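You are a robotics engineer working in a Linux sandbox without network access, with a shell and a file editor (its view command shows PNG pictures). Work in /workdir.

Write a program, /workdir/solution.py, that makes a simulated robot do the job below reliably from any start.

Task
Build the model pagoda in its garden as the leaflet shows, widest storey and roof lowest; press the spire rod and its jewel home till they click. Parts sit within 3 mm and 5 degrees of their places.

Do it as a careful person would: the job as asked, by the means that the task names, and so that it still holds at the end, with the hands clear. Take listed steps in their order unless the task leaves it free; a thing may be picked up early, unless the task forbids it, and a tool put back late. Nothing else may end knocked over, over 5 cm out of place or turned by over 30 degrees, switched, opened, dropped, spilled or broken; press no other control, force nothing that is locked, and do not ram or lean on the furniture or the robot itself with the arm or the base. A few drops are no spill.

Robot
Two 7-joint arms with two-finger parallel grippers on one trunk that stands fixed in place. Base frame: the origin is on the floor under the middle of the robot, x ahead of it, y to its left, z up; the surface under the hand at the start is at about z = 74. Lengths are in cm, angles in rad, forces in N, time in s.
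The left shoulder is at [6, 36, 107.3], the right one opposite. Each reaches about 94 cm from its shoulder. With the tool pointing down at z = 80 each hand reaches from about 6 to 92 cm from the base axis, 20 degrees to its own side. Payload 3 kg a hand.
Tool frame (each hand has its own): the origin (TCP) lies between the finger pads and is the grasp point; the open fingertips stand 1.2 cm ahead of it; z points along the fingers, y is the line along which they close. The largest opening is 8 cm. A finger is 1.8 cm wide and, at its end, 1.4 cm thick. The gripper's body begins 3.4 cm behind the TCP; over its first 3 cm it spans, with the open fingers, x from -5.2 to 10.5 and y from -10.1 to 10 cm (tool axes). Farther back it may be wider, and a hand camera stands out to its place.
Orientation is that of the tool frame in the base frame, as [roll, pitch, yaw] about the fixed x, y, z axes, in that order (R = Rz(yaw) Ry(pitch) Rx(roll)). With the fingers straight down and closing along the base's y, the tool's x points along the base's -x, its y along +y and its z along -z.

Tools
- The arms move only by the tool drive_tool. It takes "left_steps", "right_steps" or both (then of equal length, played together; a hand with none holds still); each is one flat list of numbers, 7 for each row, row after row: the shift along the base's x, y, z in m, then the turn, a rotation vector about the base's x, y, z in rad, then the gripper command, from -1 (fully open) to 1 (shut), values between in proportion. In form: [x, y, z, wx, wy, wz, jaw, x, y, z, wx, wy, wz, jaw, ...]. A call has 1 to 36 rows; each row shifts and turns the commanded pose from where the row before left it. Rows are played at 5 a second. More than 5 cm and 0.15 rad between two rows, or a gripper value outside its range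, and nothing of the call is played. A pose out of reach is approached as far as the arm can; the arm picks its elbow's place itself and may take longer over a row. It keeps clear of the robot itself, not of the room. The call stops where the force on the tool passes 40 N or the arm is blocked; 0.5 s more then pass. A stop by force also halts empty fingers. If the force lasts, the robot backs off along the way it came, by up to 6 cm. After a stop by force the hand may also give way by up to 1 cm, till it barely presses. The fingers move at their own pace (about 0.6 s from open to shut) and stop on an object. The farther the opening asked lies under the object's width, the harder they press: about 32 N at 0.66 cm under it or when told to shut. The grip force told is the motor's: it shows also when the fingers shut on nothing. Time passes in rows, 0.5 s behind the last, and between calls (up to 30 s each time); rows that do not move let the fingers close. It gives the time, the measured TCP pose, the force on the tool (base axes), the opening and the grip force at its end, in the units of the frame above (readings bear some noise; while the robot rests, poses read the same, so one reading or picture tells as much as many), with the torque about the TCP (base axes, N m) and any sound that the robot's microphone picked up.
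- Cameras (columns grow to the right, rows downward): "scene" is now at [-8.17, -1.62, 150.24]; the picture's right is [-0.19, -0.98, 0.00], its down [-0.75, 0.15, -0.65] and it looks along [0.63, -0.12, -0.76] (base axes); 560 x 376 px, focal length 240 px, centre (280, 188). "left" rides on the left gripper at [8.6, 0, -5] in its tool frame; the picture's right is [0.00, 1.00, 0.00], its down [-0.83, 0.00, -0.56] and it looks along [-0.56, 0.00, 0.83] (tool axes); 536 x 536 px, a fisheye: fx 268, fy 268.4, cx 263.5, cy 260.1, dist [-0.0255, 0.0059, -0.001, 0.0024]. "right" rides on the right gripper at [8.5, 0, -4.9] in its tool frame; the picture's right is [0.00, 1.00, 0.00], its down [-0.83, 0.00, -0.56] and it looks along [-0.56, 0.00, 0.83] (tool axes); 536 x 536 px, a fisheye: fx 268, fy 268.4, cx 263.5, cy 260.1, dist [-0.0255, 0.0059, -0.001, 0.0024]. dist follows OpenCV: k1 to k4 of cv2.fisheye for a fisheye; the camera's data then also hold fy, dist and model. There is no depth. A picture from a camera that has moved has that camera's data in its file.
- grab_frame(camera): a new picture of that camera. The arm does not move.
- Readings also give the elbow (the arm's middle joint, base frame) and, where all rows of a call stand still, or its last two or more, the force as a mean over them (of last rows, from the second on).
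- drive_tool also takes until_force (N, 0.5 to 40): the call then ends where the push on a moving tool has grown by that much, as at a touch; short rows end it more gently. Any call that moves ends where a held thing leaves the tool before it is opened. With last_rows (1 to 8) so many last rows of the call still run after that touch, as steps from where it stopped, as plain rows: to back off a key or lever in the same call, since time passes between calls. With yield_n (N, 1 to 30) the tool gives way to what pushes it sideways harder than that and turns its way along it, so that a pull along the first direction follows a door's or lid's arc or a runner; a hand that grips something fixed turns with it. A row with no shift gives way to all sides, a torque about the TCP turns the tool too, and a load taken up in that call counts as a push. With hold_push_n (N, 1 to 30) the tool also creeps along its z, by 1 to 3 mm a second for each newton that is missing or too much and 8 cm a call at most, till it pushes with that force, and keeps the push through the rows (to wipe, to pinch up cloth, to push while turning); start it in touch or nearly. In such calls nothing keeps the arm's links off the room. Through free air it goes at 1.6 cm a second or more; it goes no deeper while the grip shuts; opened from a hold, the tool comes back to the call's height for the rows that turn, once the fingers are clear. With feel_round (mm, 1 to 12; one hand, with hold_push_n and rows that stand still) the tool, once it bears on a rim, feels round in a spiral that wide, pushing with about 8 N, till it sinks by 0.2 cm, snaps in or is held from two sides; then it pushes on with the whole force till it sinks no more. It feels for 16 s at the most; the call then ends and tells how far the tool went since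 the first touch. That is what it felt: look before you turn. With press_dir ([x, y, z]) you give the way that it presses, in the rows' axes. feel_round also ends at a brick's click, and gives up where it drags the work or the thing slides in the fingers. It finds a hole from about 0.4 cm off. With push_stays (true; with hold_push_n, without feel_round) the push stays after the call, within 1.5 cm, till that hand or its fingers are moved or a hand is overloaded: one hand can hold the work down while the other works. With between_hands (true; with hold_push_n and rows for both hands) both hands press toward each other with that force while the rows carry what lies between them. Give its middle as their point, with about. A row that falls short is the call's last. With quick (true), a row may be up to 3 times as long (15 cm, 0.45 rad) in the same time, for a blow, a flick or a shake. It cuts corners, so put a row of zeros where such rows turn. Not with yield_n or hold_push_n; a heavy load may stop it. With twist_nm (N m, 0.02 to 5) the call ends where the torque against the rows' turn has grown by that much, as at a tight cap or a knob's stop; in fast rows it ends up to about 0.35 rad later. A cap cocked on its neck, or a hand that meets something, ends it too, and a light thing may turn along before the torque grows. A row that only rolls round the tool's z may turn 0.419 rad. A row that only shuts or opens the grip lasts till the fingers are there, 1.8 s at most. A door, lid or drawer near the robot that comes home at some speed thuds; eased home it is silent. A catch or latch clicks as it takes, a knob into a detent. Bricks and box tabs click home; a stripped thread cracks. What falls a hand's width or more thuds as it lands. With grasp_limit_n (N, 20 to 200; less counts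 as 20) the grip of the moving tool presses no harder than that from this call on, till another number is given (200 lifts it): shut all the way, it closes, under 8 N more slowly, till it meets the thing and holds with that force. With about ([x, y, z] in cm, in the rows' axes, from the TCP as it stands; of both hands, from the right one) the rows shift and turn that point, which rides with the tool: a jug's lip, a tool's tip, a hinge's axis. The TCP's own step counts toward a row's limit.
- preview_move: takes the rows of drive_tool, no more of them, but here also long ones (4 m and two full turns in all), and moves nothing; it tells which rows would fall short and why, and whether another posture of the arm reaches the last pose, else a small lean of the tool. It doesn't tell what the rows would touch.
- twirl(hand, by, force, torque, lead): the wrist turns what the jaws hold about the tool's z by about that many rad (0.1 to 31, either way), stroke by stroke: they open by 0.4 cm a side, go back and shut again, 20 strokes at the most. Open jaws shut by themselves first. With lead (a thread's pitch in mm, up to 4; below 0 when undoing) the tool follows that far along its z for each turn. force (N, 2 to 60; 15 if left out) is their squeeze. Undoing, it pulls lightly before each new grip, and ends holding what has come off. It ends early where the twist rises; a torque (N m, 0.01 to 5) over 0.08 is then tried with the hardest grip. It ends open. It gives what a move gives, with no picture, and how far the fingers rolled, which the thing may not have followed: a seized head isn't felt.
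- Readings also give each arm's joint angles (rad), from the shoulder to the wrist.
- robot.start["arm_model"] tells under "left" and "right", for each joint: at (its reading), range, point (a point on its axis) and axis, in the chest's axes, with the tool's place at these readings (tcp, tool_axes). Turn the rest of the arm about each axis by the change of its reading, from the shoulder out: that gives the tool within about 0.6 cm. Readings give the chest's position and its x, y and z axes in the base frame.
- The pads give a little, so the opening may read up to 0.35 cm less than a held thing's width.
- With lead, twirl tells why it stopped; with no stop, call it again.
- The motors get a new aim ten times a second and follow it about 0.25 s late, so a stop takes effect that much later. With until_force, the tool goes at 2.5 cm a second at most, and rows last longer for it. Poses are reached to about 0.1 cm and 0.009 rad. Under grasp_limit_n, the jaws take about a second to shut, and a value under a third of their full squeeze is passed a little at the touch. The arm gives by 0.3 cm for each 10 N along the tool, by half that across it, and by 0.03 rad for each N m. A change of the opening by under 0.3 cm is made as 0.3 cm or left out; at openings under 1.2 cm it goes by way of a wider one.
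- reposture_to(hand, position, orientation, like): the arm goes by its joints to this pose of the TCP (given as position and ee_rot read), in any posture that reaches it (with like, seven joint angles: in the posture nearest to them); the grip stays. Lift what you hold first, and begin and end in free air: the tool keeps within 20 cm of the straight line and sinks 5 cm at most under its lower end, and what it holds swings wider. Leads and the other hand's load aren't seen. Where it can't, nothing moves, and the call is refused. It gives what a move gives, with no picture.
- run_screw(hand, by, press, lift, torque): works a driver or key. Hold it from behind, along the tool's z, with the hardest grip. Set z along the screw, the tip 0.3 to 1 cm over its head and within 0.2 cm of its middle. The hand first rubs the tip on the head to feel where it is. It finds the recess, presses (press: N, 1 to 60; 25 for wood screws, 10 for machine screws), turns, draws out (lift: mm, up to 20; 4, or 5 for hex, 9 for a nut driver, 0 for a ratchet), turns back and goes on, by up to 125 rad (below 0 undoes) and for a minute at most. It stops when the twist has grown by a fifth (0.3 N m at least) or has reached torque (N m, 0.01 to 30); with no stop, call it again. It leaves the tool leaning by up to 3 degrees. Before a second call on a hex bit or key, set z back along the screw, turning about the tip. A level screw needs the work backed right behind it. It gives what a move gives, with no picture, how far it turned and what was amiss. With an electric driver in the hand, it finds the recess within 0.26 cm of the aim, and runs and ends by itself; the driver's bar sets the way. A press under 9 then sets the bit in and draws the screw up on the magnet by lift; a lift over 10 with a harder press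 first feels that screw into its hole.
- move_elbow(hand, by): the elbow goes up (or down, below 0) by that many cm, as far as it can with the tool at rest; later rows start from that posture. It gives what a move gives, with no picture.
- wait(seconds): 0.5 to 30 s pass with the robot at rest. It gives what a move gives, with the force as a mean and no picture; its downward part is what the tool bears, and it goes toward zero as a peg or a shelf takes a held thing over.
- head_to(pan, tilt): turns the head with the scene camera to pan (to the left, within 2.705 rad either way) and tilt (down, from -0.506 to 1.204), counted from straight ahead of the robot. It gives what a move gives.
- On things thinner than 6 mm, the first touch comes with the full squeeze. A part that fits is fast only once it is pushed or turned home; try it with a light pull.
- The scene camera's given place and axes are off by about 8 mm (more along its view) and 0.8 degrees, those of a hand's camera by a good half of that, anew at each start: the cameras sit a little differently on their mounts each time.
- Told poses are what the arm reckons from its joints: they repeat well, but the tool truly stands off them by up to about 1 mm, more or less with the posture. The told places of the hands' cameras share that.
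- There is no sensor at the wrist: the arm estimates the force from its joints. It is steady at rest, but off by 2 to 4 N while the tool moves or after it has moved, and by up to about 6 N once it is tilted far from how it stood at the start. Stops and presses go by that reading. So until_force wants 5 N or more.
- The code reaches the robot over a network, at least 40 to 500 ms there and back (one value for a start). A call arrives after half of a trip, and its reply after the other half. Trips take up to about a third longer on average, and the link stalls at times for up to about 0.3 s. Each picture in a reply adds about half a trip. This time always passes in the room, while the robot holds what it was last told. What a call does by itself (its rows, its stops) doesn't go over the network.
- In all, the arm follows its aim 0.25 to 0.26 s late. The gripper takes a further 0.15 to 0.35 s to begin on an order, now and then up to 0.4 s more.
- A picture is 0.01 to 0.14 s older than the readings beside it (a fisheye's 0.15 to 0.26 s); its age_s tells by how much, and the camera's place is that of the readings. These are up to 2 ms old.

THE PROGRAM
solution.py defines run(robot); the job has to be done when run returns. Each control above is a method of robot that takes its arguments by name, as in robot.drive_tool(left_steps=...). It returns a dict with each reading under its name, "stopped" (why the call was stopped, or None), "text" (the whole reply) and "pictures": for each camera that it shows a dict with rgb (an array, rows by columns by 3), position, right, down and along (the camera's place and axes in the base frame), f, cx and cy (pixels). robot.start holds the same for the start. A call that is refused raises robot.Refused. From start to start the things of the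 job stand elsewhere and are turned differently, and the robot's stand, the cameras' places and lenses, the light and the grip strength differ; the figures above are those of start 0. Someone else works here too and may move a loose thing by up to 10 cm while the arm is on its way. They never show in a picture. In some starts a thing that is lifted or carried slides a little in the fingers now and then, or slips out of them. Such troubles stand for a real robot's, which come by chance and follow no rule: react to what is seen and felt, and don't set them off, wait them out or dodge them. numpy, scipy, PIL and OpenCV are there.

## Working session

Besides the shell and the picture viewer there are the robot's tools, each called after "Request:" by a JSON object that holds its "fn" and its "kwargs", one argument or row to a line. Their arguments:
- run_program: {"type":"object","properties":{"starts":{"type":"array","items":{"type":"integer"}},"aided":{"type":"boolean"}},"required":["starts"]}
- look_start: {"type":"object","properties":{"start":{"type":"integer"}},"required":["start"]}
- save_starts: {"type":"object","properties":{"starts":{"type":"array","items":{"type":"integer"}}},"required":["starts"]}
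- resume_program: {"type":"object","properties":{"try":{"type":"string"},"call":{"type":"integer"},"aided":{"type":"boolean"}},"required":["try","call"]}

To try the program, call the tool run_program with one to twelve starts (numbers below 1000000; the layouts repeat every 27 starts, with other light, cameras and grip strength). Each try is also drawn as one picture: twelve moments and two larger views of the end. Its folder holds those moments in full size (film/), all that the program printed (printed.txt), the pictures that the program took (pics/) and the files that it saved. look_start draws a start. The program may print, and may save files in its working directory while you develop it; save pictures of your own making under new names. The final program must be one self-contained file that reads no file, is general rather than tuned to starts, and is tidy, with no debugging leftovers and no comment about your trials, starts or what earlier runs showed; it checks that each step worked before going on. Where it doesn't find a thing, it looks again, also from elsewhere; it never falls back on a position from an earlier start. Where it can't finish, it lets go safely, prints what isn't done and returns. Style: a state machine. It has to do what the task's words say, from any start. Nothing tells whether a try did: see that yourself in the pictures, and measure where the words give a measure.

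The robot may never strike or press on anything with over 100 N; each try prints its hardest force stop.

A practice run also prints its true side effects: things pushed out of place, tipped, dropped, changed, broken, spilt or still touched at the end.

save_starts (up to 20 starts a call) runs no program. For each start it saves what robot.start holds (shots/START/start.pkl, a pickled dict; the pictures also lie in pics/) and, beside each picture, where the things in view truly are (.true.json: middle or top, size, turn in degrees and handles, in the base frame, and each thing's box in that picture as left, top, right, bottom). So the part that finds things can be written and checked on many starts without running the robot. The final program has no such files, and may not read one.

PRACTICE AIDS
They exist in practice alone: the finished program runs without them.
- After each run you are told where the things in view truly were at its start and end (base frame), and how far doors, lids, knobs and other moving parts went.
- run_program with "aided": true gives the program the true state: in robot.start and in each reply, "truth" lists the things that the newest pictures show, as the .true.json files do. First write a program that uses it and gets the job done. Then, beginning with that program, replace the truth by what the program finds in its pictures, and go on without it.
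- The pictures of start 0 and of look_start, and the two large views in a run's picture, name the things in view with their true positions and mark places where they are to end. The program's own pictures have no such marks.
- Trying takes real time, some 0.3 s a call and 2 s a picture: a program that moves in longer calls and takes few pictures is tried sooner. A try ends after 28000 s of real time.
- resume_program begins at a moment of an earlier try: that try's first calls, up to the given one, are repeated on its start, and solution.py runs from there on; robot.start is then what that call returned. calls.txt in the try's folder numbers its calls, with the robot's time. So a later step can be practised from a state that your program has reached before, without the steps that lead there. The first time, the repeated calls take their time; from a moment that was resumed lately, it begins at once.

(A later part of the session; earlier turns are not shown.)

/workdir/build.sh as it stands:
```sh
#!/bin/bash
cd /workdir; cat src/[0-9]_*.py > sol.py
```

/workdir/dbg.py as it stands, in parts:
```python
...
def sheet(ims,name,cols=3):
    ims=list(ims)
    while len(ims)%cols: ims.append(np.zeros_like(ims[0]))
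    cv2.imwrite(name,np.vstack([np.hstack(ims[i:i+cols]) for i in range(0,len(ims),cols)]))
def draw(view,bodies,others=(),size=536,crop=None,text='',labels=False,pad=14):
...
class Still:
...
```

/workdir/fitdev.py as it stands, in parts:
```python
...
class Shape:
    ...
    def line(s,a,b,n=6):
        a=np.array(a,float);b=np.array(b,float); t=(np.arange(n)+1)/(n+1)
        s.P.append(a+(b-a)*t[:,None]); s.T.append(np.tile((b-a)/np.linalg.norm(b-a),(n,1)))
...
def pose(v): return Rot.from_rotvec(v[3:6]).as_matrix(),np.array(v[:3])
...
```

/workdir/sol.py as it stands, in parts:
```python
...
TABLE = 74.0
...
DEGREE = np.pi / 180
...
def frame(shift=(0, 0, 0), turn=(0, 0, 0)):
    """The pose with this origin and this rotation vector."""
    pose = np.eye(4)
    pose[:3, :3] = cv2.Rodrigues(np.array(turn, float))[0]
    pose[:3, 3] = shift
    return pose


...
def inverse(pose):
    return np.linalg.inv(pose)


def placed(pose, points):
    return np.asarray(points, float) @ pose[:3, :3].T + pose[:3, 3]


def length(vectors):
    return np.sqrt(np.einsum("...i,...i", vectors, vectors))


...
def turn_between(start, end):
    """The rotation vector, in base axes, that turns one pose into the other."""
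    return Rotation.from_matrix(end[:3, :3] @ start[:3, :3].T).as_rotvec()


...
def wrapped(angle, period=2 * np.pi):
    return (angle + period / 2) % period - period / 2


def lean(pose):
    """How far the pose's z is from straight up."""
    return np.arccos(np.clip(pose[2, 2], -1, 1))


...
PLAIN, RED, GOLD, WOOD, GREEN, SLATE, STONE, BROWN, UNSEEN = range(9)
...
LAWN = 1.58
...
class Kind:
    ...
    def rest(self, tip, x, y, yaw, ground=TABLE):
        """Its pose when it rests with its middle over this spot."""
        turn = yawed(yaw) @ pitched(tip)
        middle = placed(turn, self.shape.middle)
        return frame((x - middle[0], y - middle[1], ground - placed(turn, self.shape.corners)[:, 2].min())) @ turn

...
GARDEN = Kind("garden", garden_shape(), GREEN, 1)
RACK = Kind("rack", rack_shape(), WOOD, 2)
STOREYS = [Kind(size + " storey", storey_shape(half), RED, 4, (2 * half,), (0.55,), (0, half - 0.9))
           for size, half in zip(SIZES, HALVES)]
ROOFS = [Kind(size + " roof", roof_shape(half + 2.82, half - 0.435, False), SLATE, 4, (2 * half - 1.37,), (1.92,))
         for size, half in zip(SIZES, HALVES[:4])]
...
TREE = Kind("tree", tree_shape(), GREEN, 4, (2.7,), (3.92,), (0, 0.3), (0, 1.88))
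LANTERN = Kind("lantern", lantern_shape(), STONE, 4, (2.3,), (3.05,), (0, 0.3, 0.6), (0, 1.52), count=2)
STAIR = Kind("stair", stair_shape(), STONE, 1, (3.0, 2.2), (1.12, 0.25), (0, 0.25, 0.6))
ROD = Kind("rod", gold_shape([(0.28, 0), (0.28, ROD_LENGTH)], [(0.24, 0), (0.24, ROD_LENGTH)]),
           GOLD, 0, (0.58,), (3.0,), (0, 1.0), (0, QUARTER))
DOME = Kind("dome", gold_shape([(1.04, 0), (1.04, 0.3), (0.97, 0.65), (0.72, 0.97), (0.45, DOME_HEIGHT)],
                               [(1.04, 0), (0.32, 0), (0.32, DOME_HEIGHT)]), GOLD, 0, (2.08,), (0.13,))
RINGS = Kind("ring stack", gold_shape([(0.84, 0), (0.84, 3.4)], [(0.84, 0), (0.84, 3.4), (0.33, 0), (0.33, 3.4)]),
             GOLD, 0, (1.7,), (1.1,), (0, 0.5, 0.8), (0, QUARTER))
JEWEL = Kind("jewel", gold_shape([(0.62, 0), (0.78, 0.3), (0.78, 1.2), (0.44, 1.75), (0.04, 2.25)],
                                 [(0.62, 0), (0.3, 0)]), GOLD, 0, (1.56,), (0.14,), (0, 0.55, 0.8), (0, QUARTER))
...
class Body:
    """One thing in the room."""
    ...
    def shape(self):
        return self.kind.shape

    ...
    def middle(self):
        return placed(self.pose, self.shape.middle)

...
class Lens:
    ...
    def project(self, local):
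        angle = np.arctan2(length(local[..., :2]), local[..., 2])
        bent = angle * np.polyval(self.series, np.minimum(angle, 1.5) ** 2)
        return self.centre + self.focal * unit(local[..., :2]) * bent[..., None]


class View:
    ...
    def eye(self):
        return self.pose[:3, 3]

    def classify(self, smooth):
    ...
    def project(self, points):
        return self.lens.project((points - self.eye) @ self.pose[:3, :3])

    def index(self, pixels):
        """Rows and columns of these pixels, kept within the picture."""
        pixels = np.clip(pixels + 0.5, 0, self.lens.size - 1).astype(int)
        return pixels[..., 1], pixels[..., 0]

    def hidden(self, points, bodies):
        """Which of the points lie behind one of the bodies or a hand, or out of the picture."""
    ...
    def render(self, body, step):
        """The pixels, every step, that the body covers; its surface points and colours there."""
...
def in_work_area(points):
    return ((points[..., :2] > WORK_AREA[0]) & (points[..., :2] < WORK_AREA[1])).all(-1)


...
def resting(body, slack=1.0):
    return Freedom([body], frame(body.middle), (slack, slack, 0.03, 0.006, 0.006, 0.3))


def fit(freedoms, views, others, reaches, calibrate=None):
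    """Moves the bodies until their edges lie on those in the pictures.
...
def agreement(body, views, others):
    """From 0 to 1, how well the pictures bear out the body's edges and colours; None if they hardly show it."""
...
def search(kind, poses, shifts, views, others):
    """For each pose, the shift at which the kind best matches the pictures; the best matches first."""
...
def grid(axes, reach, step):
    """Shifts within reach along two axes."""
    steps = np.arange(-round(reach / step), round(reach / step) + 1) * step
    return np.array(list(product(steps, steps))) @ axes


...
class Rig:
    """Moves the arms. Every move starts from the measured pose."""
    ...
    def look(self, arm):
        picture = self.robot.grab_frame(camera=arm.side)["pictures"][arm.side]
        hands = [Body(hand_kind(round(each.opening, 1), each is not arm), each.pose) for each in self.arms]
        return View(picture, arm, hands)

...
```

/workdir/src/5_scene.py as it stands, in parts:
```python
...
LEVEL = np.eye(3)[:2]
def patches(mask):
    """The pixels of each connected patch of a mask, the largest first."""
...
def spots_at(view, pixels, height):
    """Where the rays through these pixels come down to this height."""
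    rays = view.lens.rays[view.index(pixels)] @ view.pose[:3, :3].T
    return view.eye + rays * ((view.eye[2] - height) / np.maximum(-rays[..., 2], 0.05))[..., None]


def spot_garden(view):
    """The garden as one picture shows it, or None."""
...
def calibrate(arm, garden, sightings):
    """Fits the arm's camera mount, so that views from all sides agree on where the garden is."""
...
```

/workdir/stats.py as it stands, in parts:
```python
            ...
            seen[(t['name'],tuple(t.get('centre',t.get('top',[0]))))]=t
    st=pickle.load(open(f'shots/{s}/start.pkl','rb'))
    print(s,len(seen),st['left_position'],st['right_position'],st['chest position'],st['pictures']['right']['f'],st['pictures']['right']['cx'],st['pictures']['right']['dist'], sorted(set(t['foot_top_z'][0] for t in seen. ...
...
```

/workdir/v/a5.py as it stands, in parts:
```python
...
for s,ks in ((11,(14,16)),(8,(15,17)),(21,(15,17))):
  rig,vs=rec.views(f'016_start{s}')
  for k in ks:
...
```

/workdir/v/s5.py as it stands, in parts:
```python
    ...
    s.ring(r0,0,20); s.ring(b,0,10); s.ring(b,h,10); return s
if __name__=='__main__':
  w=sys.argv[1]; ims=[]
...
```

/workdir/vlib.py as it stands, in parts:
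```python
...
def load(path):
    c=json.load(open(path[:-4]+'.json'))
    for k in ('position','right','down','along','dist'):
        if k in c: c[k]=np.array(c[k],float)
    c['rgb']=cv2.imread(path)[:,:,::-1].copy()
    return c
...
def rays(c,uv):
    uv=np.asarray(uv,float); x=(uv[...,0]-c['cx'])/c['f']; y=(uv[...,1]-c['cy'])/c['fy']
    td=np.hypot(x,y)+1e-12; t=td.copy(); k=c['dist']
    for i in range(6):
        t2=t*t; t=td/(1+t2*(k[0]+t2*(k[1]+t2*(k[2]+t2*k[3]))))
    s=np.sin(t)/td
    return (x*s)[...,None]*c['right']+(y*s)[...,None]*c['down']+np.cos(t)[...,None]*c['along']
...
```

View /workdir/v/a2.png

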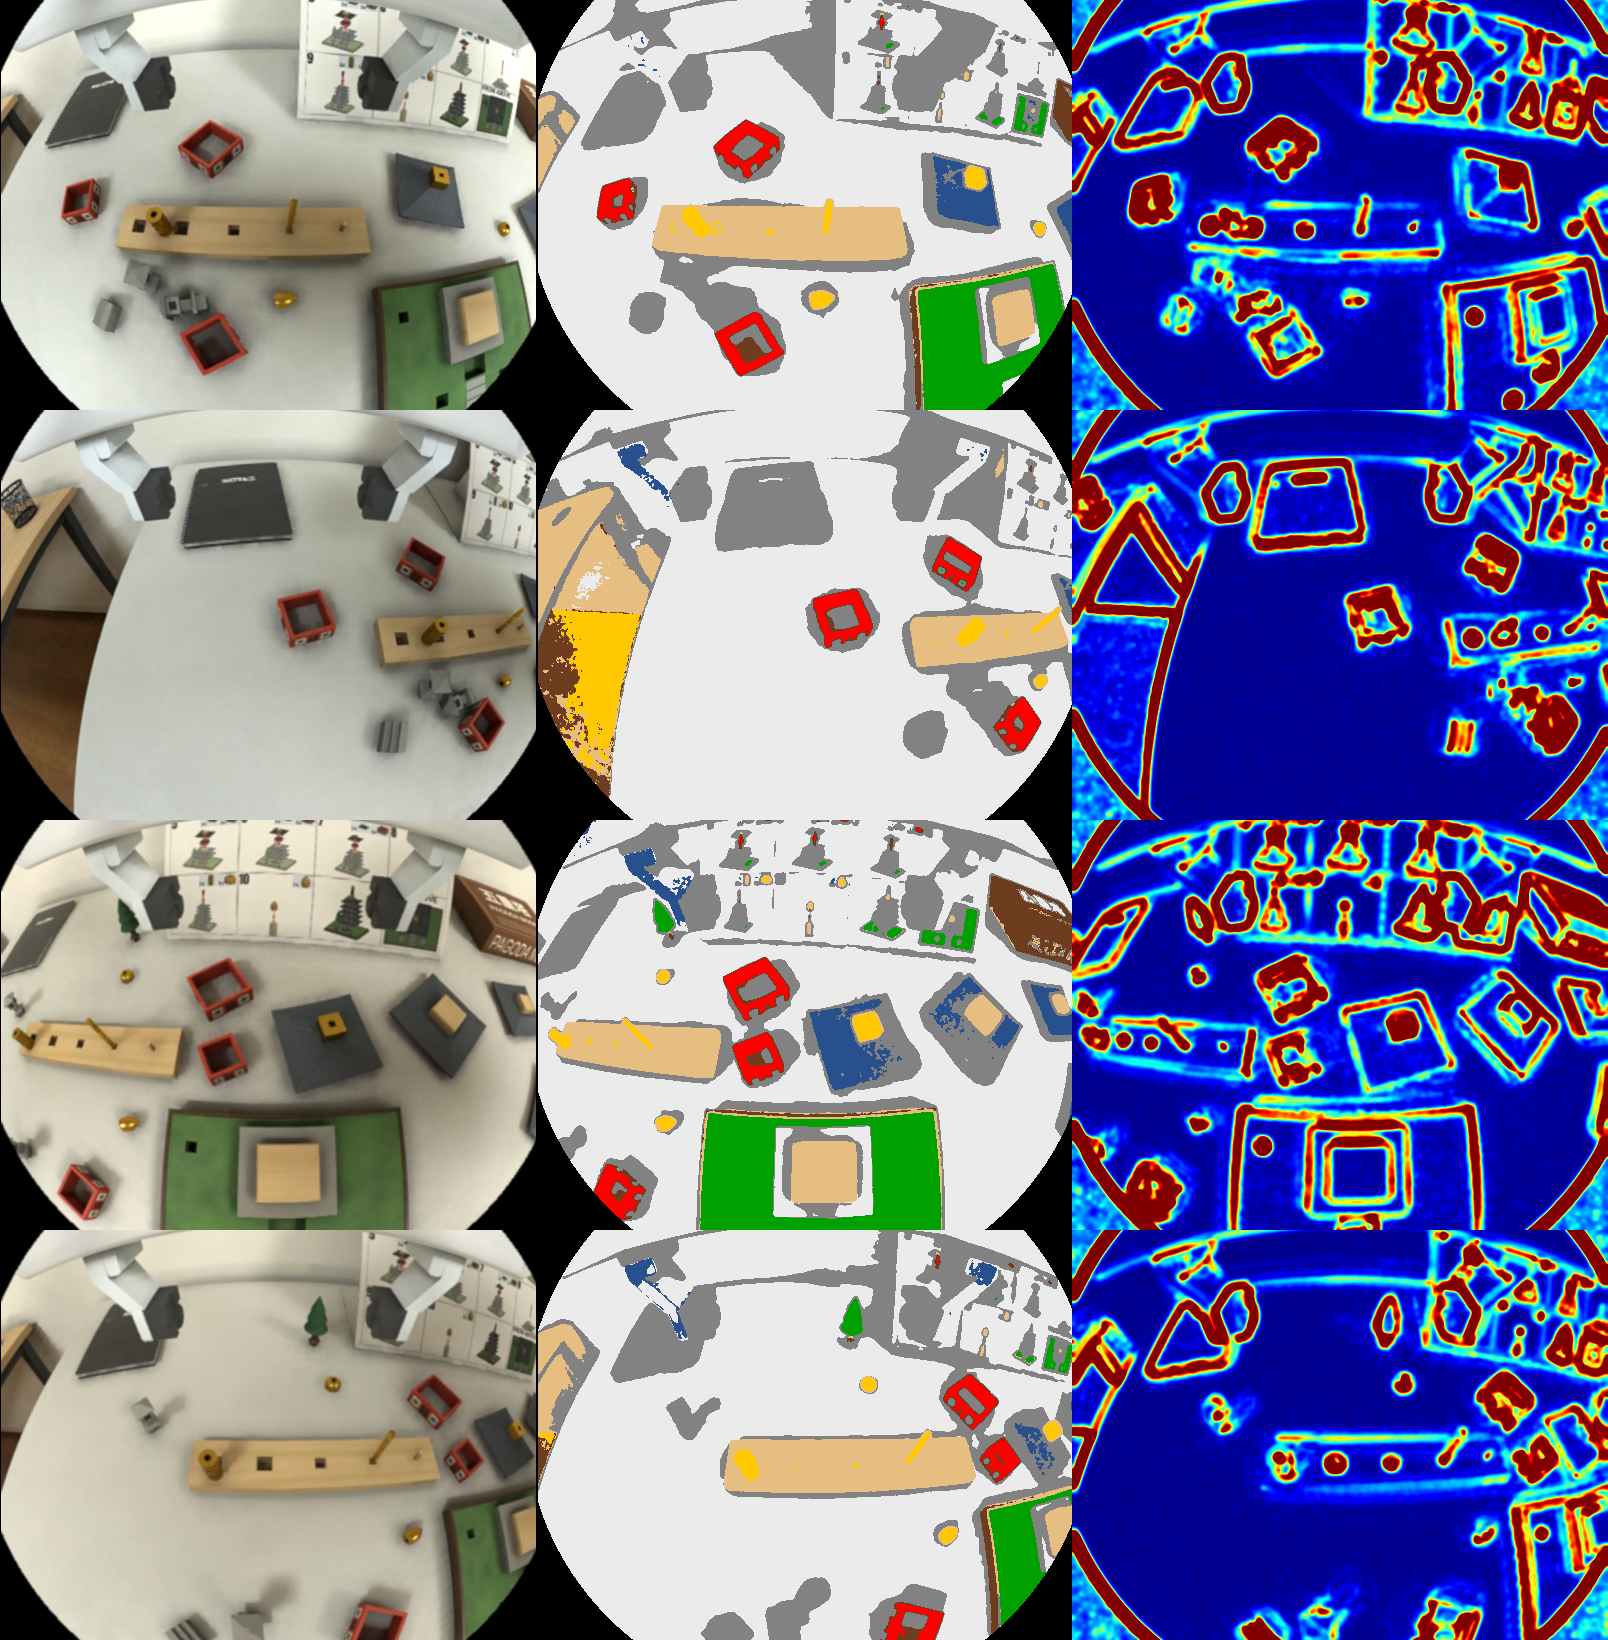

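```bash
cd /workdir && cat >> src/5_scene.py <<'EOF'


CLUES = {WOOD: [RACK, *ROOFS[:4]], RED: STOREYS, GREEN: [TREE], GOLD: [ROOFS[4], ROD, DOME, RINGS, JEWEL],
         STONE: [LANTERN, STAIR]}


@dataclass
class Clue:
    """A patch of colour that no known thing explains."""
    view: View
    colour: int
    pixels: np.ndarray

    def __post_init__(self):
        self.centre = self.pixels.mean(0)
        self.spot = spots_at(self.view, self.centre, TABLE + 1.5)
        self.distance = length(self.spot - self.view.eye)
        self.area = len(self.pixels) * (self.distance / self.view.lens.focal[0]) ** 2

    def covered_by(self, bodies):
        sample = self.pixels[::max(1, len(self.pixels) // 150)]
        return self.view.hidden(spots_at(self.view, sample, TABLE - 1), bodies).mean()


def silhouettes(view, bodies):
    mask = np.zeros(view.labels.shape, np.uint8)
    for body in bodies:
        pixels = view.render(body, 3)[0]
        mask[pixels[:, 1], pixels[:, 0]] = 1
    return mask


def clues_in(view, bodies, reach):
    known = silhouettes(view, [*bodies, *view.hands])
    free = cv2.dilate(known, np.ones((9, 9))) == 0
    light = np.log(cv2.GaussianBlur(view.image[..., 1].astype(np.float32), (0, 0), 0.9) + 6)
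    crisp = cv2.GaussianBlur(abs(light - cv2.GaussianBlur(light, (0, 0), 2.2)), (0, 0), 2) > 0.016
    coloured = np.uint8(~np.isin(view.labels, (PLAIN, STONE, SLATE)))
    crisp &= cv2.dilate(known | cv2.morphologyEx(coloured, cv2.MORPH_OPEN, np.ones((3, 3))), np.ones((15, 15))) == 0
    found = []
    for colour in CLUES:
        mask = (view.labels == colour) & (crisp if colour == STONE else free)
        mask = cv2.morphologyEx(np.uint8(mask), cv2.MORPH_OPEN, np.ones((4, 4) if colour in (WOOD, STONE) else (2, 2)))
        found += [Clue(view, colour, patch) for patch in patches(cv2.morphologyEx(mask, cv2.MORPH_CLOSE, np.ones((5, 5))))]
    least = {WOOD: 3, RED: 2, GREEN: 2, GOLD: 0.7, STONE: 1.2}
    return [clue for clue in found
            if clue.distance < reach and in_work_area(clue.spot) and least[clue.colour] < clue.area < 200]


def views_of(point, views, others, most=3):
    """The nearest views that show this point."""
    views = sorted(views, key=lambda view: length(view.eye - point))
    return [view for view in views if not view.hidden(point[None], others)[0]][:most]


def guesses(kind, clue, others):
    """Resting poses of a kind that would put it under the clue."""
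    view = clue.view
    grounds = [TABLE]
    ray = view.lens.rays[view.index(clue.centre)] @ view.pose[:3, :3].T
    for body in others:
        if body.kind in (GARDEN, RACK) and kind.shape.radius < 6:
            top = TABLE + (LAWN if body.kind is GARDEN else body.shape.high[2])
            local = placed(inverse(body.pose), spots_at(view, clue.centre, top + 1))
            if (abs(local[:2]) < body.shape.high[:2] + 2).all():
                grounds.append(top)
    for tip, ground in product(kind.tips, grounds):
        if kind is ROD and not tip:
            ground = TABLE + 0.4
        period = 2 * np.pi if tip else 2 * np.pi / kind.fold if kind.fold else 0.01
        reach = kind.shape.radius if tip else length(kind.shape.high[:2])
        height = placed(kind.rest(tip, 0, 0, 0, ground), kind.shape.middle)[2] + (kind in ROOFS)
        x, y, _ = spots_at(view, clue.centre, height)
        yield [kind.rest(tip, x, y, yaw, ground) for yaw in np.arange(0, period, np.clip(0.5 / reach, 0.03, 0.3))]


def identify(clue, views, others):
    """The thing that best explains a clue, or None."""
    views = [clue.view] + [view for view in views_of(clue.spot, views, []) if view is not clue.view][:2]
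    spread = np.ptp(spots_at(clue.view, clue.pixels, TABLE + 1.5)[:, :2], axis=0).max()
    best, best_merit = None, 0
    for kind in CLUES[clue.colour]:
        if (kind is RACK) != (clue.area > 45) and clue.colour == WOOD:
            continue
        reach = np.clip(spread / 2 - 0.5 * kind.shape.radius, 0.9, 5) + (kind is RACK or clue.colour == STONE)
        for poses in guesses(kind, clue, others):
            for body in search(kind, poses, grid(LEVEL, reach, 0.2), views[:2], others)[:2]:
                fit([resting(body)], views, others, (4, 3, 2, 1.5))
                body.quality = agreement(body, views, others) or 0
                merit = body.quality * (0.6 + 0.4 * clue.covered_by([body]))
                if merit > best_merit:
                    best, best_merit = body, merit
    return best


class Scene:
    """What is known of the things in the room."""

    def __init__(self, garden):
        self.garden = garden
        self.bodies = [garden]

    def discover(self, views, reach=38):
        """Adds the things that these views show and that are not known yet."""
        for colours in (WOOD,), (RED, GREEN, GOLD), (STONE,):
            clues = [clue for view in views for clue in clues_in(view, self.bodies, reach) if clue.colour in colours]
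            for clue in sorted(clues, key=lambda clue: clue.distance):
                for _ in range(3):
                    if clue.covered_by(self.bodies) > 0.6:
                        break
                    t=time.time()
                    body = identify(clue, views, self.bodies)
                    if body: print('   ',clue.colour,clue.spot,round(clue.area,1),round(clue.distance),body.kind.name,body.middle,round(lean(body.pose),1),round(body.quality,2),round(time.time()-t,1))
                    if not body or body.quality < 0.45:
                        break
                    self.bodies.append(body)
import time
EOF
./build.sh; cat > v/a6.py <<'EOF'
from dbg import *
import rec,sys,pickle
T=pickle.load(open('truth27.pkl','rb'))
def setup(s):
    rig,vs=rec.views(f'016_start{s}')
    for arm in rig.arms:
        mine=[v for v in vs if v.arm is arm]
        S=[(v,spot_garden(v)) for v in mine[:-4]]; S=[(v,g) for v,g in S if g]
        G=Body(GARDEN,S[0][1].pose.copy()); calibrate(arm,G,S)
        for v in mine: v.pose=v.told@arm.mount; v.labels=v.classify(cv2.GaussianBlur(v.image.astype(np.float32), (0, 0), 0.8) + 4)
    return rig,vs,G
def score(s,bodies):
    left=list(bodies)
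    for t in T[s]:
        nm=t['name'].replace('pagoda ','').replace('model ','').replace('spire ','')
        c=[b for b in left if b.kind.name==nm]
        if not c: print('MISSING',nm,t['centre']); continue
        b=min(c,key=lambda b:length(b.middle-t['centre'])); e=b.middle-t['centre']; left.remove(b)
        ye=wrapped(np.arctan2(b.pose[1,0],b.pose[0,0])-(t['yaw']+90*(nm=='stair'))*DEGREE,2*np.pi/(b.kind.fold or 1))/DEGREE*(b.kind.fold>0)
        if length(e)>0.35 or abs(ye)>3: print('OFF',nm,e,round(ye,1),round(b.quality,2),t['tilt'])
    print('rest',[(b.kind.name,b.middle.round(1).tolist(),round(float(b.quality),2)) for b in left])
if __name__=='__main__':
  for s in map(int,sys.argv[1:]):
    rig,vs,G=setup(s); sc=Scene(G); t=time.time(); sc.discover(vs); print(s,'time',time.time()-t); score(s,sc.bodies)
    sheet([draw(v,sc.bodies) for v in vs[6:10]+vs[-4:]],f'v/a6_{s}.png',3)
EOF
python v/a6.py 11
```

```text
    3 [ 72.69 -10.96  75.5 ] 24.5 21 widest roof [72.45 -9.68 75.46] 0.0 0.1 0.8
    3 [ 73.33 -11.92  75.5 ] 30.7 24 widest roof [ 73.41 -12.2   75.44] 0.0 0.1 1.3
    3 [73.39 -9.08 75.5 ] 62.7 24 rack [73.99 -7.25 74.75] 0.0 0.4 0.9
    3 [ 57.93 -49.53  75.5 ] 15.1 25 middling roof [ 57.91 -49.78  75.42] 0.0 0.81 0.9
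    3 [ 69.31 -64.63  75.5 ] 10.5 25 narrow roof [ 69.07 -64.43  75.43] 0.0 0.81 0.8
    3 [ 70.9  -48.25  75.5 ] 6.0 26 wide roof [ 71.89 -48.29  75.45] 0.0 0.8 0.8
    3 [73.76 -2.03 75.5 ] 115.6 26 rack [74.01 -0.76 74.72] 0.0 0.86 5.2
    3 [ 47.55 -63.91  75.5 ] 21.7 27 widest roof [ 47.15 -63.77  75.44] 0.0 0.72 1.0
    3 [58.51 45.61 75.5 ] 3.1 33 widest roof [58.68 45.67 75.45] 0.0 0.06 1.0
    1 [ 42.23 -30.26  75.5 ] 12.4 16 narrowest storey [ 42.32 -30.26  75.07] 0.0 0.86 0.8
    2 [ 72.63 -36.05  75.5 ] 2.8 18 dome [ 72.88 -36.58  74.61] 0.0 0.85 1.0
    1 [ 39.22 -10.75  75.5 ] 11.9 21 wide storey [ 37.91 -10.21  75.09] 0.0 0.85 1.0
    1 [ 42.38 -30.13  75.5 ] 10.8 24 narrowest storey [ 42.33 -30.28  75.07] 0.0 0.87 0.8
    2 [ 80.13 -24.54  75.5 ] 6.0 24 narrowest roof [ 79.16 -24.08  76.03] 0.0 0.92 0.9
    2 [67.26 -5.26 75.5 ] 2.3 24 jewel [67.3  -5.65 74.76] 1.6 0.91 1.0
    1 [62.86  1.06 75.5 ] 12.1 25 narrow storey [62.81  0.79 75.08] 0.0 0.77 0.9
    1 [77.02 20.41 75.5 ] 16.0 28 middling storey [76.85 20.36 75.07] 0.0 0.74 1.1
    4 [47.31 10.4  75.5 ] 12.8 30 tree [45.96 11.8  78.15] 0.0 0.78 0.6
    2 [35.14 46.57 75.5 ] 0.9 33 ring stack [35.54 46.45 74.83] 1.6 0.48 0.9
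    1 [85.2   3.53 75.5 ] 21.9 33 widest storey [85.19  3.43 75.08] 0.0 0.82 1.9
    2 [68.66 48.7  75.5 ] 124.1 35 jewel [65.42 45.18 74.78] 1.6 0.35 5.0
    2 [78.72 -2.57 75.5 ] 1.1 35 rod [74.75 -5.51 77.8 ] 0.0 0.46 1.8
    2 [46.69 49.29 75.5 ] 155.0 37 jewel [43.37 45.23 74.78] 1.6 0.37 4.5
    2 [58.82 51.29 75.5 ] 0.9 37 ring stack [58.27 51.5  74.84] 1.6 0.2 0.9
    4 [ 92.89 -35.43  75.5 ] 2.8 37 tree [ 93.66 -34.99  75.55] 1.9 0.15 0.6
    4 [ 93.65 -32.15  75.5 ] 2.1 38 tree [ 93.82 -32.06  75.54] 1.9 0.12 0.6
    6 [ 68.81 -29.17  75.5 ] 2.4 17 stair [ 67.95 -31.52  74.98] 0.0 0.29 3.1
    6 [ 68.83 -22.73  75.5 ] 2.8 18 lantern [ 66.5  -23.32  75.07] 1.5 0.38 3.9
    6 [ 68.31 -57.95  75.5 ] 1.6 24 stair [ 67.62 -58.9   74.98] 0.0 0.38 1.4
    6 [ 63.85 -46.08  75.5 ] 4.0 25 stair [ 62.36 -45.98  74.99] 0.0 0.32 3.9
    6 [67.42  5.44 75.5 ] 22.6 26 lantern [66.13  3.97 75.07] 1.5 0.71 3.5
    6 [67.42  5.44 75.5 ] 22.6 26 lantern [66.13  3.98 75.07] 1.5 0.71 3.4
    6 [67.42  5.44 75.5 ] 22.6 26 lantern [66.13  3.97 75.07] 1.5 0.71 3.5
    6 [63.9  13.04 75.5 ] 11.7 26 stair [63.79 12.48 74.98] 0.0 0.7 1.2
    6 [ 45.96 -27.39  75.5 ] 1.3 30 stair [ 44.13 -27.8   74.98] 0.0 0.28 1.2
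    6 [67.32  6.34 75.5 ] 21.5 30 lantern [66.04  3.97 75.07] 1.5 0.7 2.7
    6 [67.32  6.34 75.5 ] 21.5 30 lantern [66.04  3.97 75.07] 1.5 0.7 2.9
    6 [67.32  6.34 75.5 ] 21.5 30 lantern [66.04  3.97 75.07] 1.5 0.7 3.0
    6 [ 63.49 -44.3   75.5 ] 2.6 31 lantern [ 62.72 -44.92  75.08] 1.5 0.3 1.8
    6 [66.72  2.6  75.5 ] 7.9 31 lantern [66.12  3.89 75.05] 1.5 0.73 2.9
    6 [66.72  2.6  75.5 ] 7.9 31 lantern [66.12  3.89 75.05] 1.5 0.73 3.1
    6 [66.72  2.6  75.5 ] 7.9 31 lantern [66.12  3.89 75.05] 1.5 0.73 3.2
    6 [ 81.53 -18.14  75.5 ] 3.1 33 stair [ 83.24 -21.36  74.97] 0.0 0.36 2.2
    6 [63.93 -3.57 75.5 ] 2.3 33 stair [63.78 -1.01 74.99] 0.0 0.33 1.7
    6 [ 42.76 -26.2   75.5 ] 1.2 34 stair [ 43.32 -27.47  74.98] 0.0 0.3 1.3
    6 [ 88.77 -38.23  75.5 ] 14.2 35 stair [ 90.72 -34.05  74.98] 0.0 0.48 5.4
    6 [ 88.77 -38.23  75.5 ] 14.2 35 stair [ 90.73 -34.08  74.98] 0.0 0.49 5.2
    6 [ 88.77 -38.23  75.5 ] 14.2 35 stair [ 90.73 -34.07  74.99] 0.0 0.48 5.4
    6 [ 92.14 -49.77  75.5 ] 4.2 37 lantern [ 95.14 -50.06  76.38] 0.0 0.27 2.5
    6 [ 88.44 -21.66  75.5 ] 4.1 37 stair [ 90.33 -19.3   74.97] 0.0 0.25 2.1
    6 [ 89.97 -15.93  75.5 ] 15.5 37 lantern [ 93.39 -13.85  76.37] 0.0 0.42 5.9
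    6 [63.15 13.17 75.5 ] 9.7 38 stair [63.87 12.39 74.99] 0.0 0.74 2.1
    6 [63.15 13.17 75.5 ] 9.7 38 stair [63.87 12.39 74.99] 0.0 0.74 2.3
    6 [63.15 13.17 75.5 ] 9.7 38 stair [63.87 12.39 74.99] 0.0 0.74 2.1
    6 [ 87.42 -24.79  75.5 ] 8.5 38 stair [ 90.41 -19.26  74.99] 0.0 0.31 3.5
    6 [ 93.94 -59.33  75.5 ] 2.3 38 stair [ 96.25 -59.84  74.96] 0.0 0.33 1.3
    6 [24.42 -9.28 75.5 ] 1.6 38 stair [22.5  -9.09 74.98] 0.0 0.24 1.2
11 time 128.30400228500366
OFF lantern [-1.87 -3.72 -1.23] 18.7 0.71 0
OFF tree [ 0.06 -0.    0.05] 4.6 0.78 0
OFF ring stack [-38.06  39.75  -2.37] 0.0 0.48 0
rest [('garden', [60.0, -25.0, 76.0], 0.0), ('rack', [74.0, -0.8, 74.7], 0.86), ('narrowest storey', [42.3, -30.3, 75.1], 0.87), ('jewel', [67.3, -5.6, 74.8], 0.91), ('rod', [74.7, -5.5, 77.8], 0.46), ('lantern', [66.1, 4.0, 75.1], 0.71), ('lantern', [66.1, 4.0, 75.1], 0.71), ('stair', [63.8, 12.5, 75.0], 0.7), ('lantern', [66.0, 4.0, 75.1], 0.7), ('lantern', [66.0, 4.0, 75.1], 0.7), ('lantern', [66.1, 3.9, 75.0], 0.73), ('lantern', [66.1, 3.9, 75.1], 0.73), ('lantern', [66.1, 3.9, 75.0], 0.73), ('stair', [90.7, -34.0, 75.0], 0.48), ('stair', [90.7, -34.1, 75.0], 0.49), ('stair', [90.7, -34.1, 75.0], 0.48), ('stair', [63.9, 12.4, 75.0], 0.74), ('stair', [63.9, 12.4, 75.0], 0.74)]
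```

```bash
cd /workdir && cat > v/a7.py <<'EOF'
from dbg import *
import sys; sys.path.insert(0,'v')
from a6 import setup
ims=[]
for s in (11,8,13):
    rig,vs,G=setup(s)
    X,Y=np.meshgrid(np.arange(125,15,-0.2),np.arange(70,-90,-0.2),indexing='ij'); P=np.dstack([X,Y,np.full(X.shape,74.)])
    best=np.full(X.shape,1e9); out=np.zeros(X.shape+(3,),np.uint8)
    for v in vs[6:10]+vs[-4:]:
        uv=v.project(P).astype(np.float32); d=length(P-v.eye)+1000*v.hidden(P.reshape(-1,3),[]).reshape(X.shape)
        im=cv2.remap(v.image,uv,None,cv2.INTER_LINEAR); m=d<best; out[m]=im[m]; best[m]=d[m]
    out=np.ascontiguousarray(out[:,:,::-1])
    for x in range(20,125,10): cv2.line(out,(0,(125-x)*5),(12,(125-x)*5),(0,0,255)); cv2.putText(out,str(x),(14,(125-x)*5+4),0,.4,(0,0,255))
    for y in range(-80,70,10): cv2.line(out,((70-y)*5,0),((70-y)*5,10),(0,0,255)); cv2.putText(out,str(y),((70-y)*5-8,22),0,.4,(0,0,255))
    for x in (90,100): out[(125-x)*5,::4]=(255,0,0)
    ims.append(out)
sheet(ims,'v/a2.png',2)
EOF
python v/a7.py
```

```text
(no output)
```

View /workdir/v/a2.png

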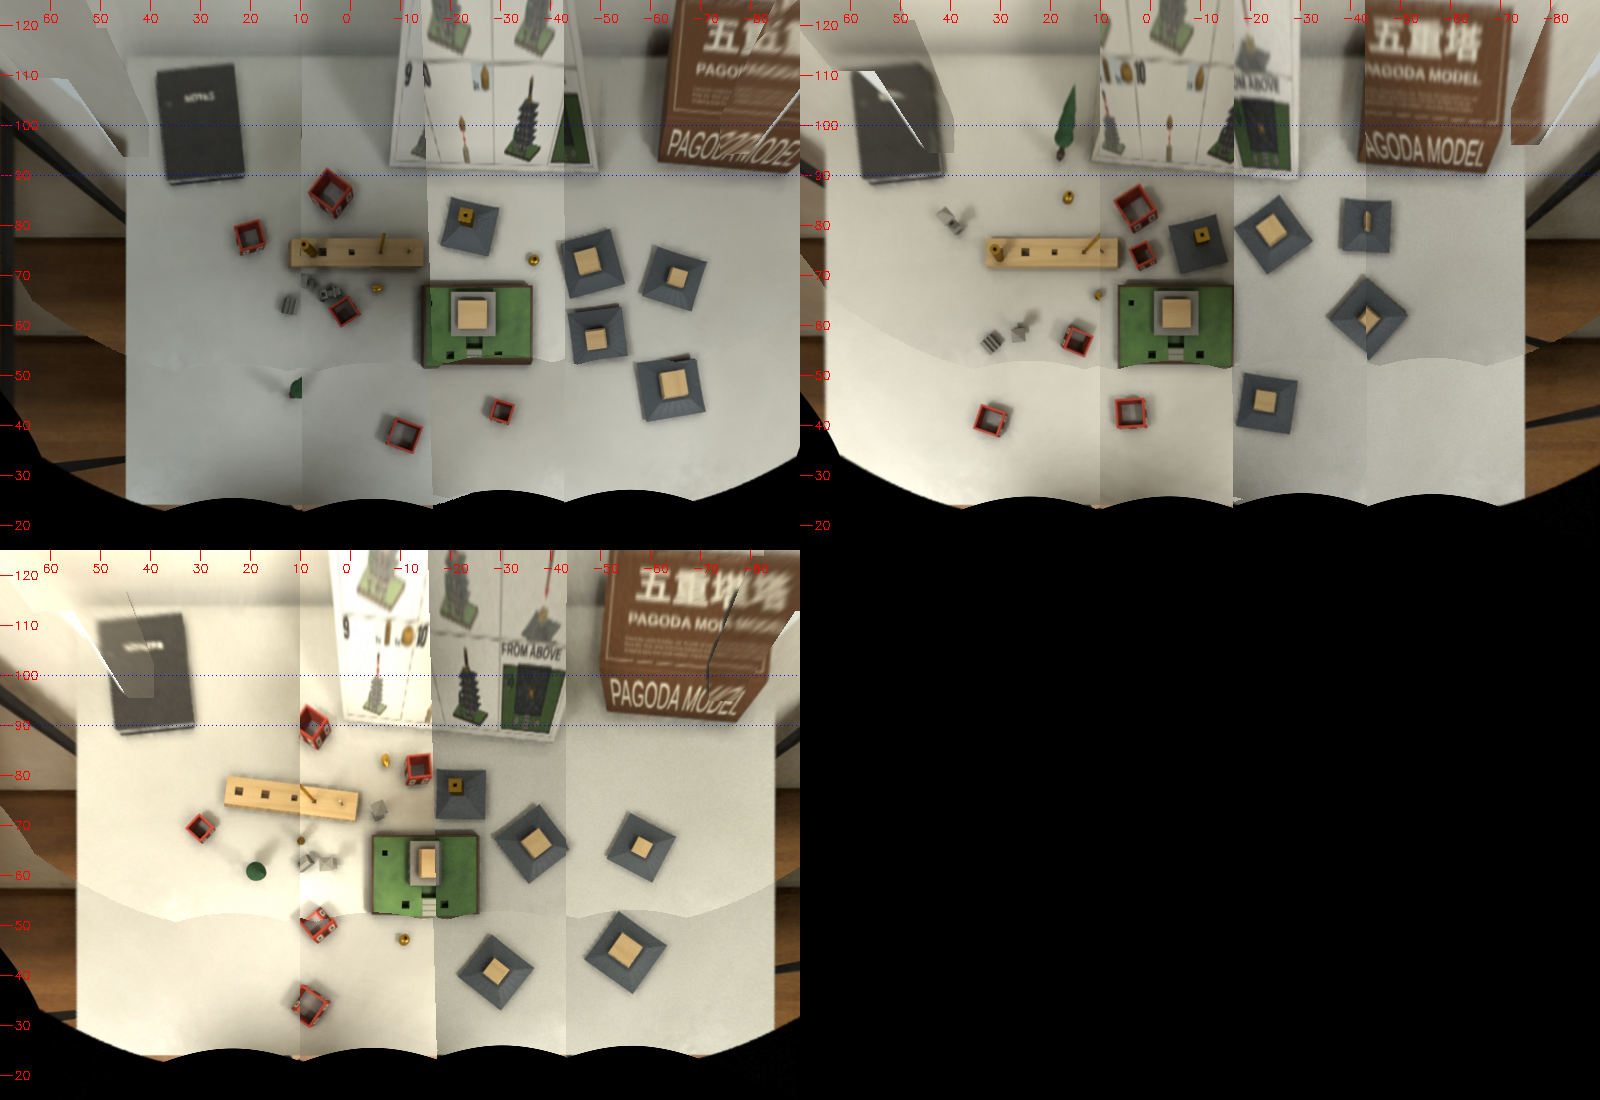

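```bash
cd /workdir && cat > v/a8.py <<'EOF'
from dbg import *
import sys; sys.path.insert(0,'v')
from a6 import setup
rig,vs,G=setup(11)
# plane sweep for the leaflet
def tex(v,x0,yaw,leanb,ys=np.arange(25,-28,-0.1),ss=np.arange(36,-3,-0.1)):
    S,Y=np.meshgrid(ss,ys,indexing='ij')
    P=placed(frame((x0,-25,74),(0,0,yaw)),np.dstack([S*np.sin(leanb),Y,S*np.cos(leanb)]))
    uv=v.project(P).astype(np.float32); im=cv2.remap(v.image,uv,None,cv2.INTER_LINEAR)
    return im,P
A,B,C=vs[0],vs[7],vs[3]
from scipy.optimize import minimize
def cost(p):
    o=[]
    for v in (A,B,vs[6]):
        im,P=tex(v,*p,np.arange(12,-18,-.3),np.arange(18,1,-.3)); g=im[...,1].astype(np.float32); g=g-cv2.GaussianBlur(g,(0,0),4); g=cv2.GaussianBlur(g,(0,0),1)
        g[v.hidden(P.reshape(-1,3),[]).reshape(g.shape)]=0; o.append(g/np.linalg.norm(g))
    return -(o[0]*o[1]).sum()-(o[1]*o[2]).sum()
best=min(((cost((x,0,l)),x,l) for x in np.arange(88,95,1.) for l in np.arange(0,1.3,0.08)))
r=minimize(cost,[best[1],0,best[2]],method='Nelder-Mead',options=dict(initial_simplex=np.array([best[1],0,best[2]])+np.vstack([[0,0,0],np.diag([.5,.03,.05])]))); print(r.x,r.fun,r.x[2]/DEGREE)
ims=[]
for v in (A,B,vs[14]):
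    im=np.ascontiguousarray(tex(v,*r.x)[0][:,:,::-1])
    for y in range(-25,25,5): cv2.putText(im,str(y),((25-y)*10-6,12),0,.35,(0,0,255)); im[14:24,(25-y)*10]=(0,0,255)
    for s in range(0,36,5): cv2.putText(im,str(s),(12,(36-s)*10+4),0,.35,(0,0,255)); im[(36-s)*10,:10]=(0,0,255)
    ims.append(im)
ims+=[cv2.resize(draw(vs[k],[])[60:454],(530,390)) for k in (3,5,8)]
sheet(ims,'v/a2.png',3)
EOF
python v/a8.py
```

```text
[89.5  -0.03  0.6 ] -1.783170223236084 34.503370358072615
```

View /workdir/v/a2.png

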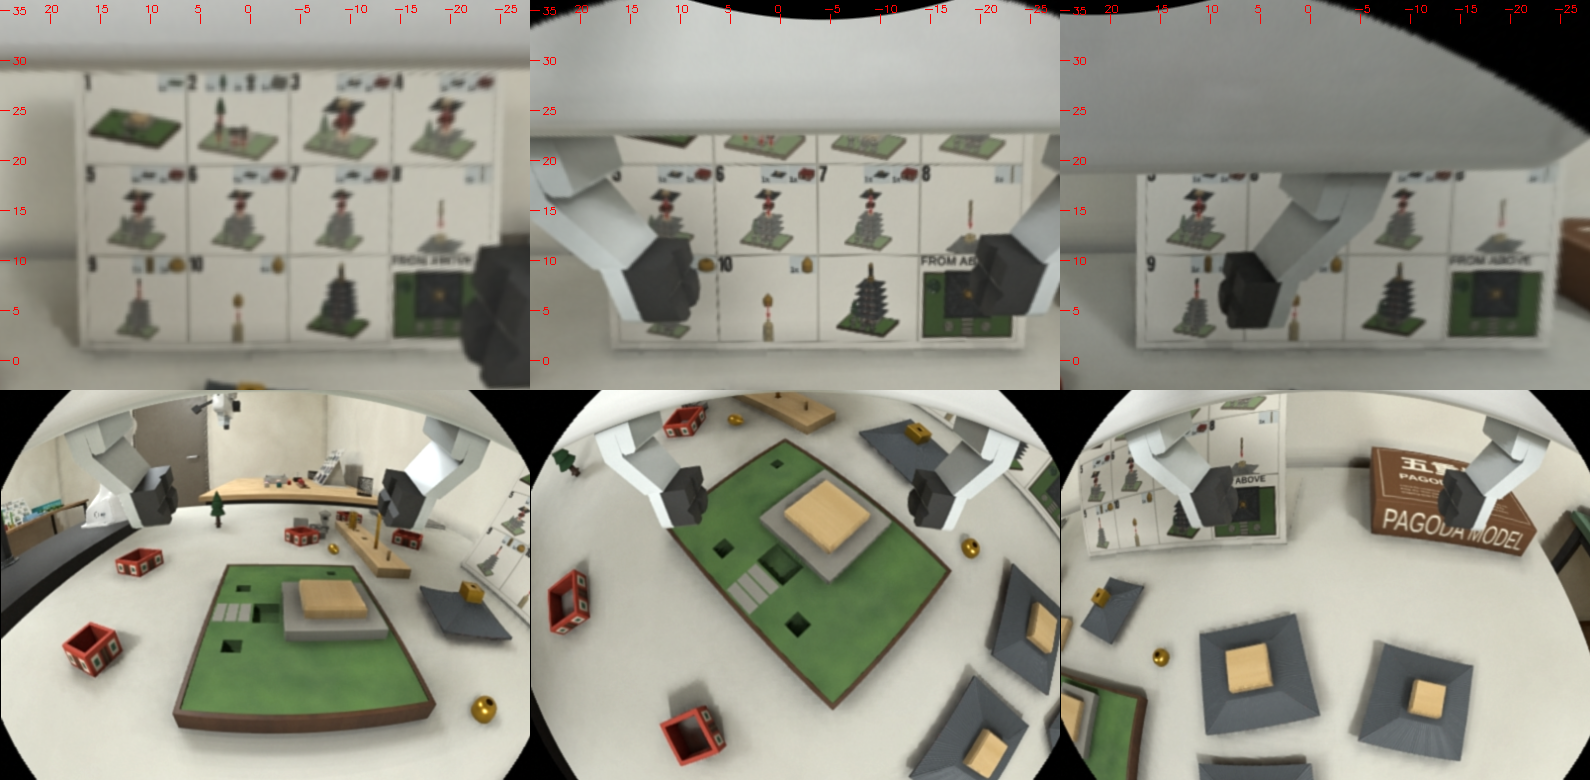

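```bash
cd /workdir && cat > v/a9.py <<'EOF'
from dbg import *
T=pickle.load(open('truth27.pkl','rb'))
G={}
for s in range(27):
    st=pickle.load(open(f'shots/{s}/start.pkl','rb')); rig=Rig(Still(st)); gs=[spot_garden(rig.look(a)) for a in rig.arms]
    g=next((g for g in gs if g),None); G[s]=g.pose
    print(s,[None if g is None else round(float(g.quality),2) for g in gs],g.pose[:3,3].round(0),round(turn_between(np.eye(4),g.pose)[2]/DEGREE),[(t['name'].replace('pagoda ','')[:14],round(t['centre'][0]),round(t['centre'][1]-g.pose[1,3])) for t in T[s] if t['centre'][0]>78.5])
pickle.dump(G,open('garden27.pkl','wb'))
EOF
python v/a9.py
```

```text
0 [0.84, 0.73] [ 60. -16.  73.] 0 [('middling store', 82, 14), ('narrowest roof', 80, 2), ('model tree', 88, 36), ('spire dome', 79, 35)]
1 [0.8, 0.63] [ 60. -14.  74.] 0 [('widest storey', 82, 13), ('wide roof', 80, -26), ('middling store', 84, 41), ('narrowest roof', 81, -3), ('model lantern', 81, 28)]
2 [0.79, None] [ 60. -21.  75.] 0 [('narrowest roof', 80, -12), ('model lantern', 80, 25), ('model lantern', 85, 34)]
3 [0.84, 0.68] [ 59. -26.  74.] -1 [('wide roof', 79, -21), ('narrow storey', 86, 30), ('narrowest stor', 82, 5), ('model lantern', 84, 24), ('model lantern', 81, 17)]
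4 [0.73, 0.72] [ 60. -15.  73.] 0 [('wide roof', 81, -22), ('middling store', 83, 21), ('spire dome', 84, 15), ('ring stack', 83, -7)]
5 [0.78, 0.73] [ 60. -15.  74.] 0 [('model lantern', 87, 17), ('model tree', 82, 35)]
6 [0.82, 0.73] [ 60. -25.  74.] 0 [('narrowest stor', 83, 13), ('model tree', 87, 32)]
7 [0.81, 0.76] [ 59. -15.  74.] 0 [('wide storey', 80, 3), ('narrowest roof', 80, -8), ('ring stack', 81, 41)]
8 [0.83, 0.67] [59. -5. 74.] 0 [('widest storey', 82, 7), ('narrow roof', 79, -39), ('model lantern', 79, 43), ('model tree', 93, 23), ('spire dome', 85, 21)]
9 [0.78, 0.72] [ 60. -26.  73.] 0 [('model tree', 86, 25), ('model stair', 87, 38), ('spire dome', 83, 12)]
10 [0.79, 0.69] [ 59. -15.  74.] 0 [('middling store', 84, 36), ('model lantern', 82, 20), ('spire dome', 81, 11), ('ring stack', 79, 4)]
11 [0.82, None] [ 59. -26.  74.] 0 [('widest storey', 85, 29), ('narrowest roof', 79, 2)]
12 [0.77, None] [ 60. -20.  75.] 0 [('narrow storey', 83, 43), ('narrowest stor', 83, 32), ('model lantern', 82, 14), ('model lantern', 82, 21), ('spire dome', 83, 8)]
13 [0.75, 0.73] [ 60. -15.  74.] 0 [('middling store', 88, 22), ('narrow storey', 80, 2)]
14 [0.76, 0.74] [60. -5. 74.] 0 [('widest storey', 91, 21), ('wide roof', 79, -12), ('model stair', 88, 34)]
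15 [0.8, None] [ 60. -25.  73.] 0 [('middling store', 86, 34), ('narrow storey', 84, 15), ('model lantern', 82, 27), ('ring stack', 83, 3)]
16 [0.74, None] [ 60. -16.  74.] 0 [('widest storey', 88, 24), ('narrowest roof', 80, -10)]
17 [0.78, 0.76] [ 59. -10.  74.] 0 [('wide storey', 82, 7), ('wide roof', 80, -21), ('middling store', 81, 47), ('model tree', 86, 30)]
18 [0.79, 0.78] [ 60. -20.  74.] 0 [('narrowest stor', 86, 36), ('narrowest roof', 82, -2), ('model lantern', 84, 17), ('model lantern', 81, 10)]
19 [0.86, 0.75] [ 60. -15.  74.] 1 [('model stair', 82, 15)]
20 [0.8, 0.72] [ 60. -15.  74.] 0 [('wide roof', 80, -16), ('narrow roof', 80, -31), ('narrowest stor', 84, 15), ('model lantern', 83, 32)]
21 [0.76, 0.77] [ 60. -15.  74.] 0 [('narrowest roof', 79, -8), ('model lantern', 85, 6), ('model tree', 82, 14)]
22 [0.78, 0.79] [ 60. -21.  74.] 0 [('narrowest stor', 83, 17), ('model lantern', 85, 40), ('model lantern', 84, 9), ('spire dome', 80, 9)]
23 [0.78, 0.78] [ 65. -21.  74.] 0 [('narrow storey', 86, 17), ('narrowest roof', 82, -7), ('model lantern', 87, 10), ('model tree', 84, 44), ('spire dome', 81, 5), ('ring stack', 85, 26)]
24 [0.8, 0.79] [ 60. -25.  75.] -1 [('narrow storey', 83, 11), ('narrowest stor', 81, 31), ('model tree', 84, 3), ('model stair', 85, 19)]
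25 [0.83, 0.74] [ 60. -20.  74.] 0 [('narrow storey', 84, 34), ('model lantern', 82, 44), ('spire dome', 81, 26)]
26 [0.8, 0.8] [ 61. -15.  74.] 0 [('model lantern', 84, 10), ('model tree', 87, 35), ('model stair', 86, 27), ('ring stack', 86, -3)]
```

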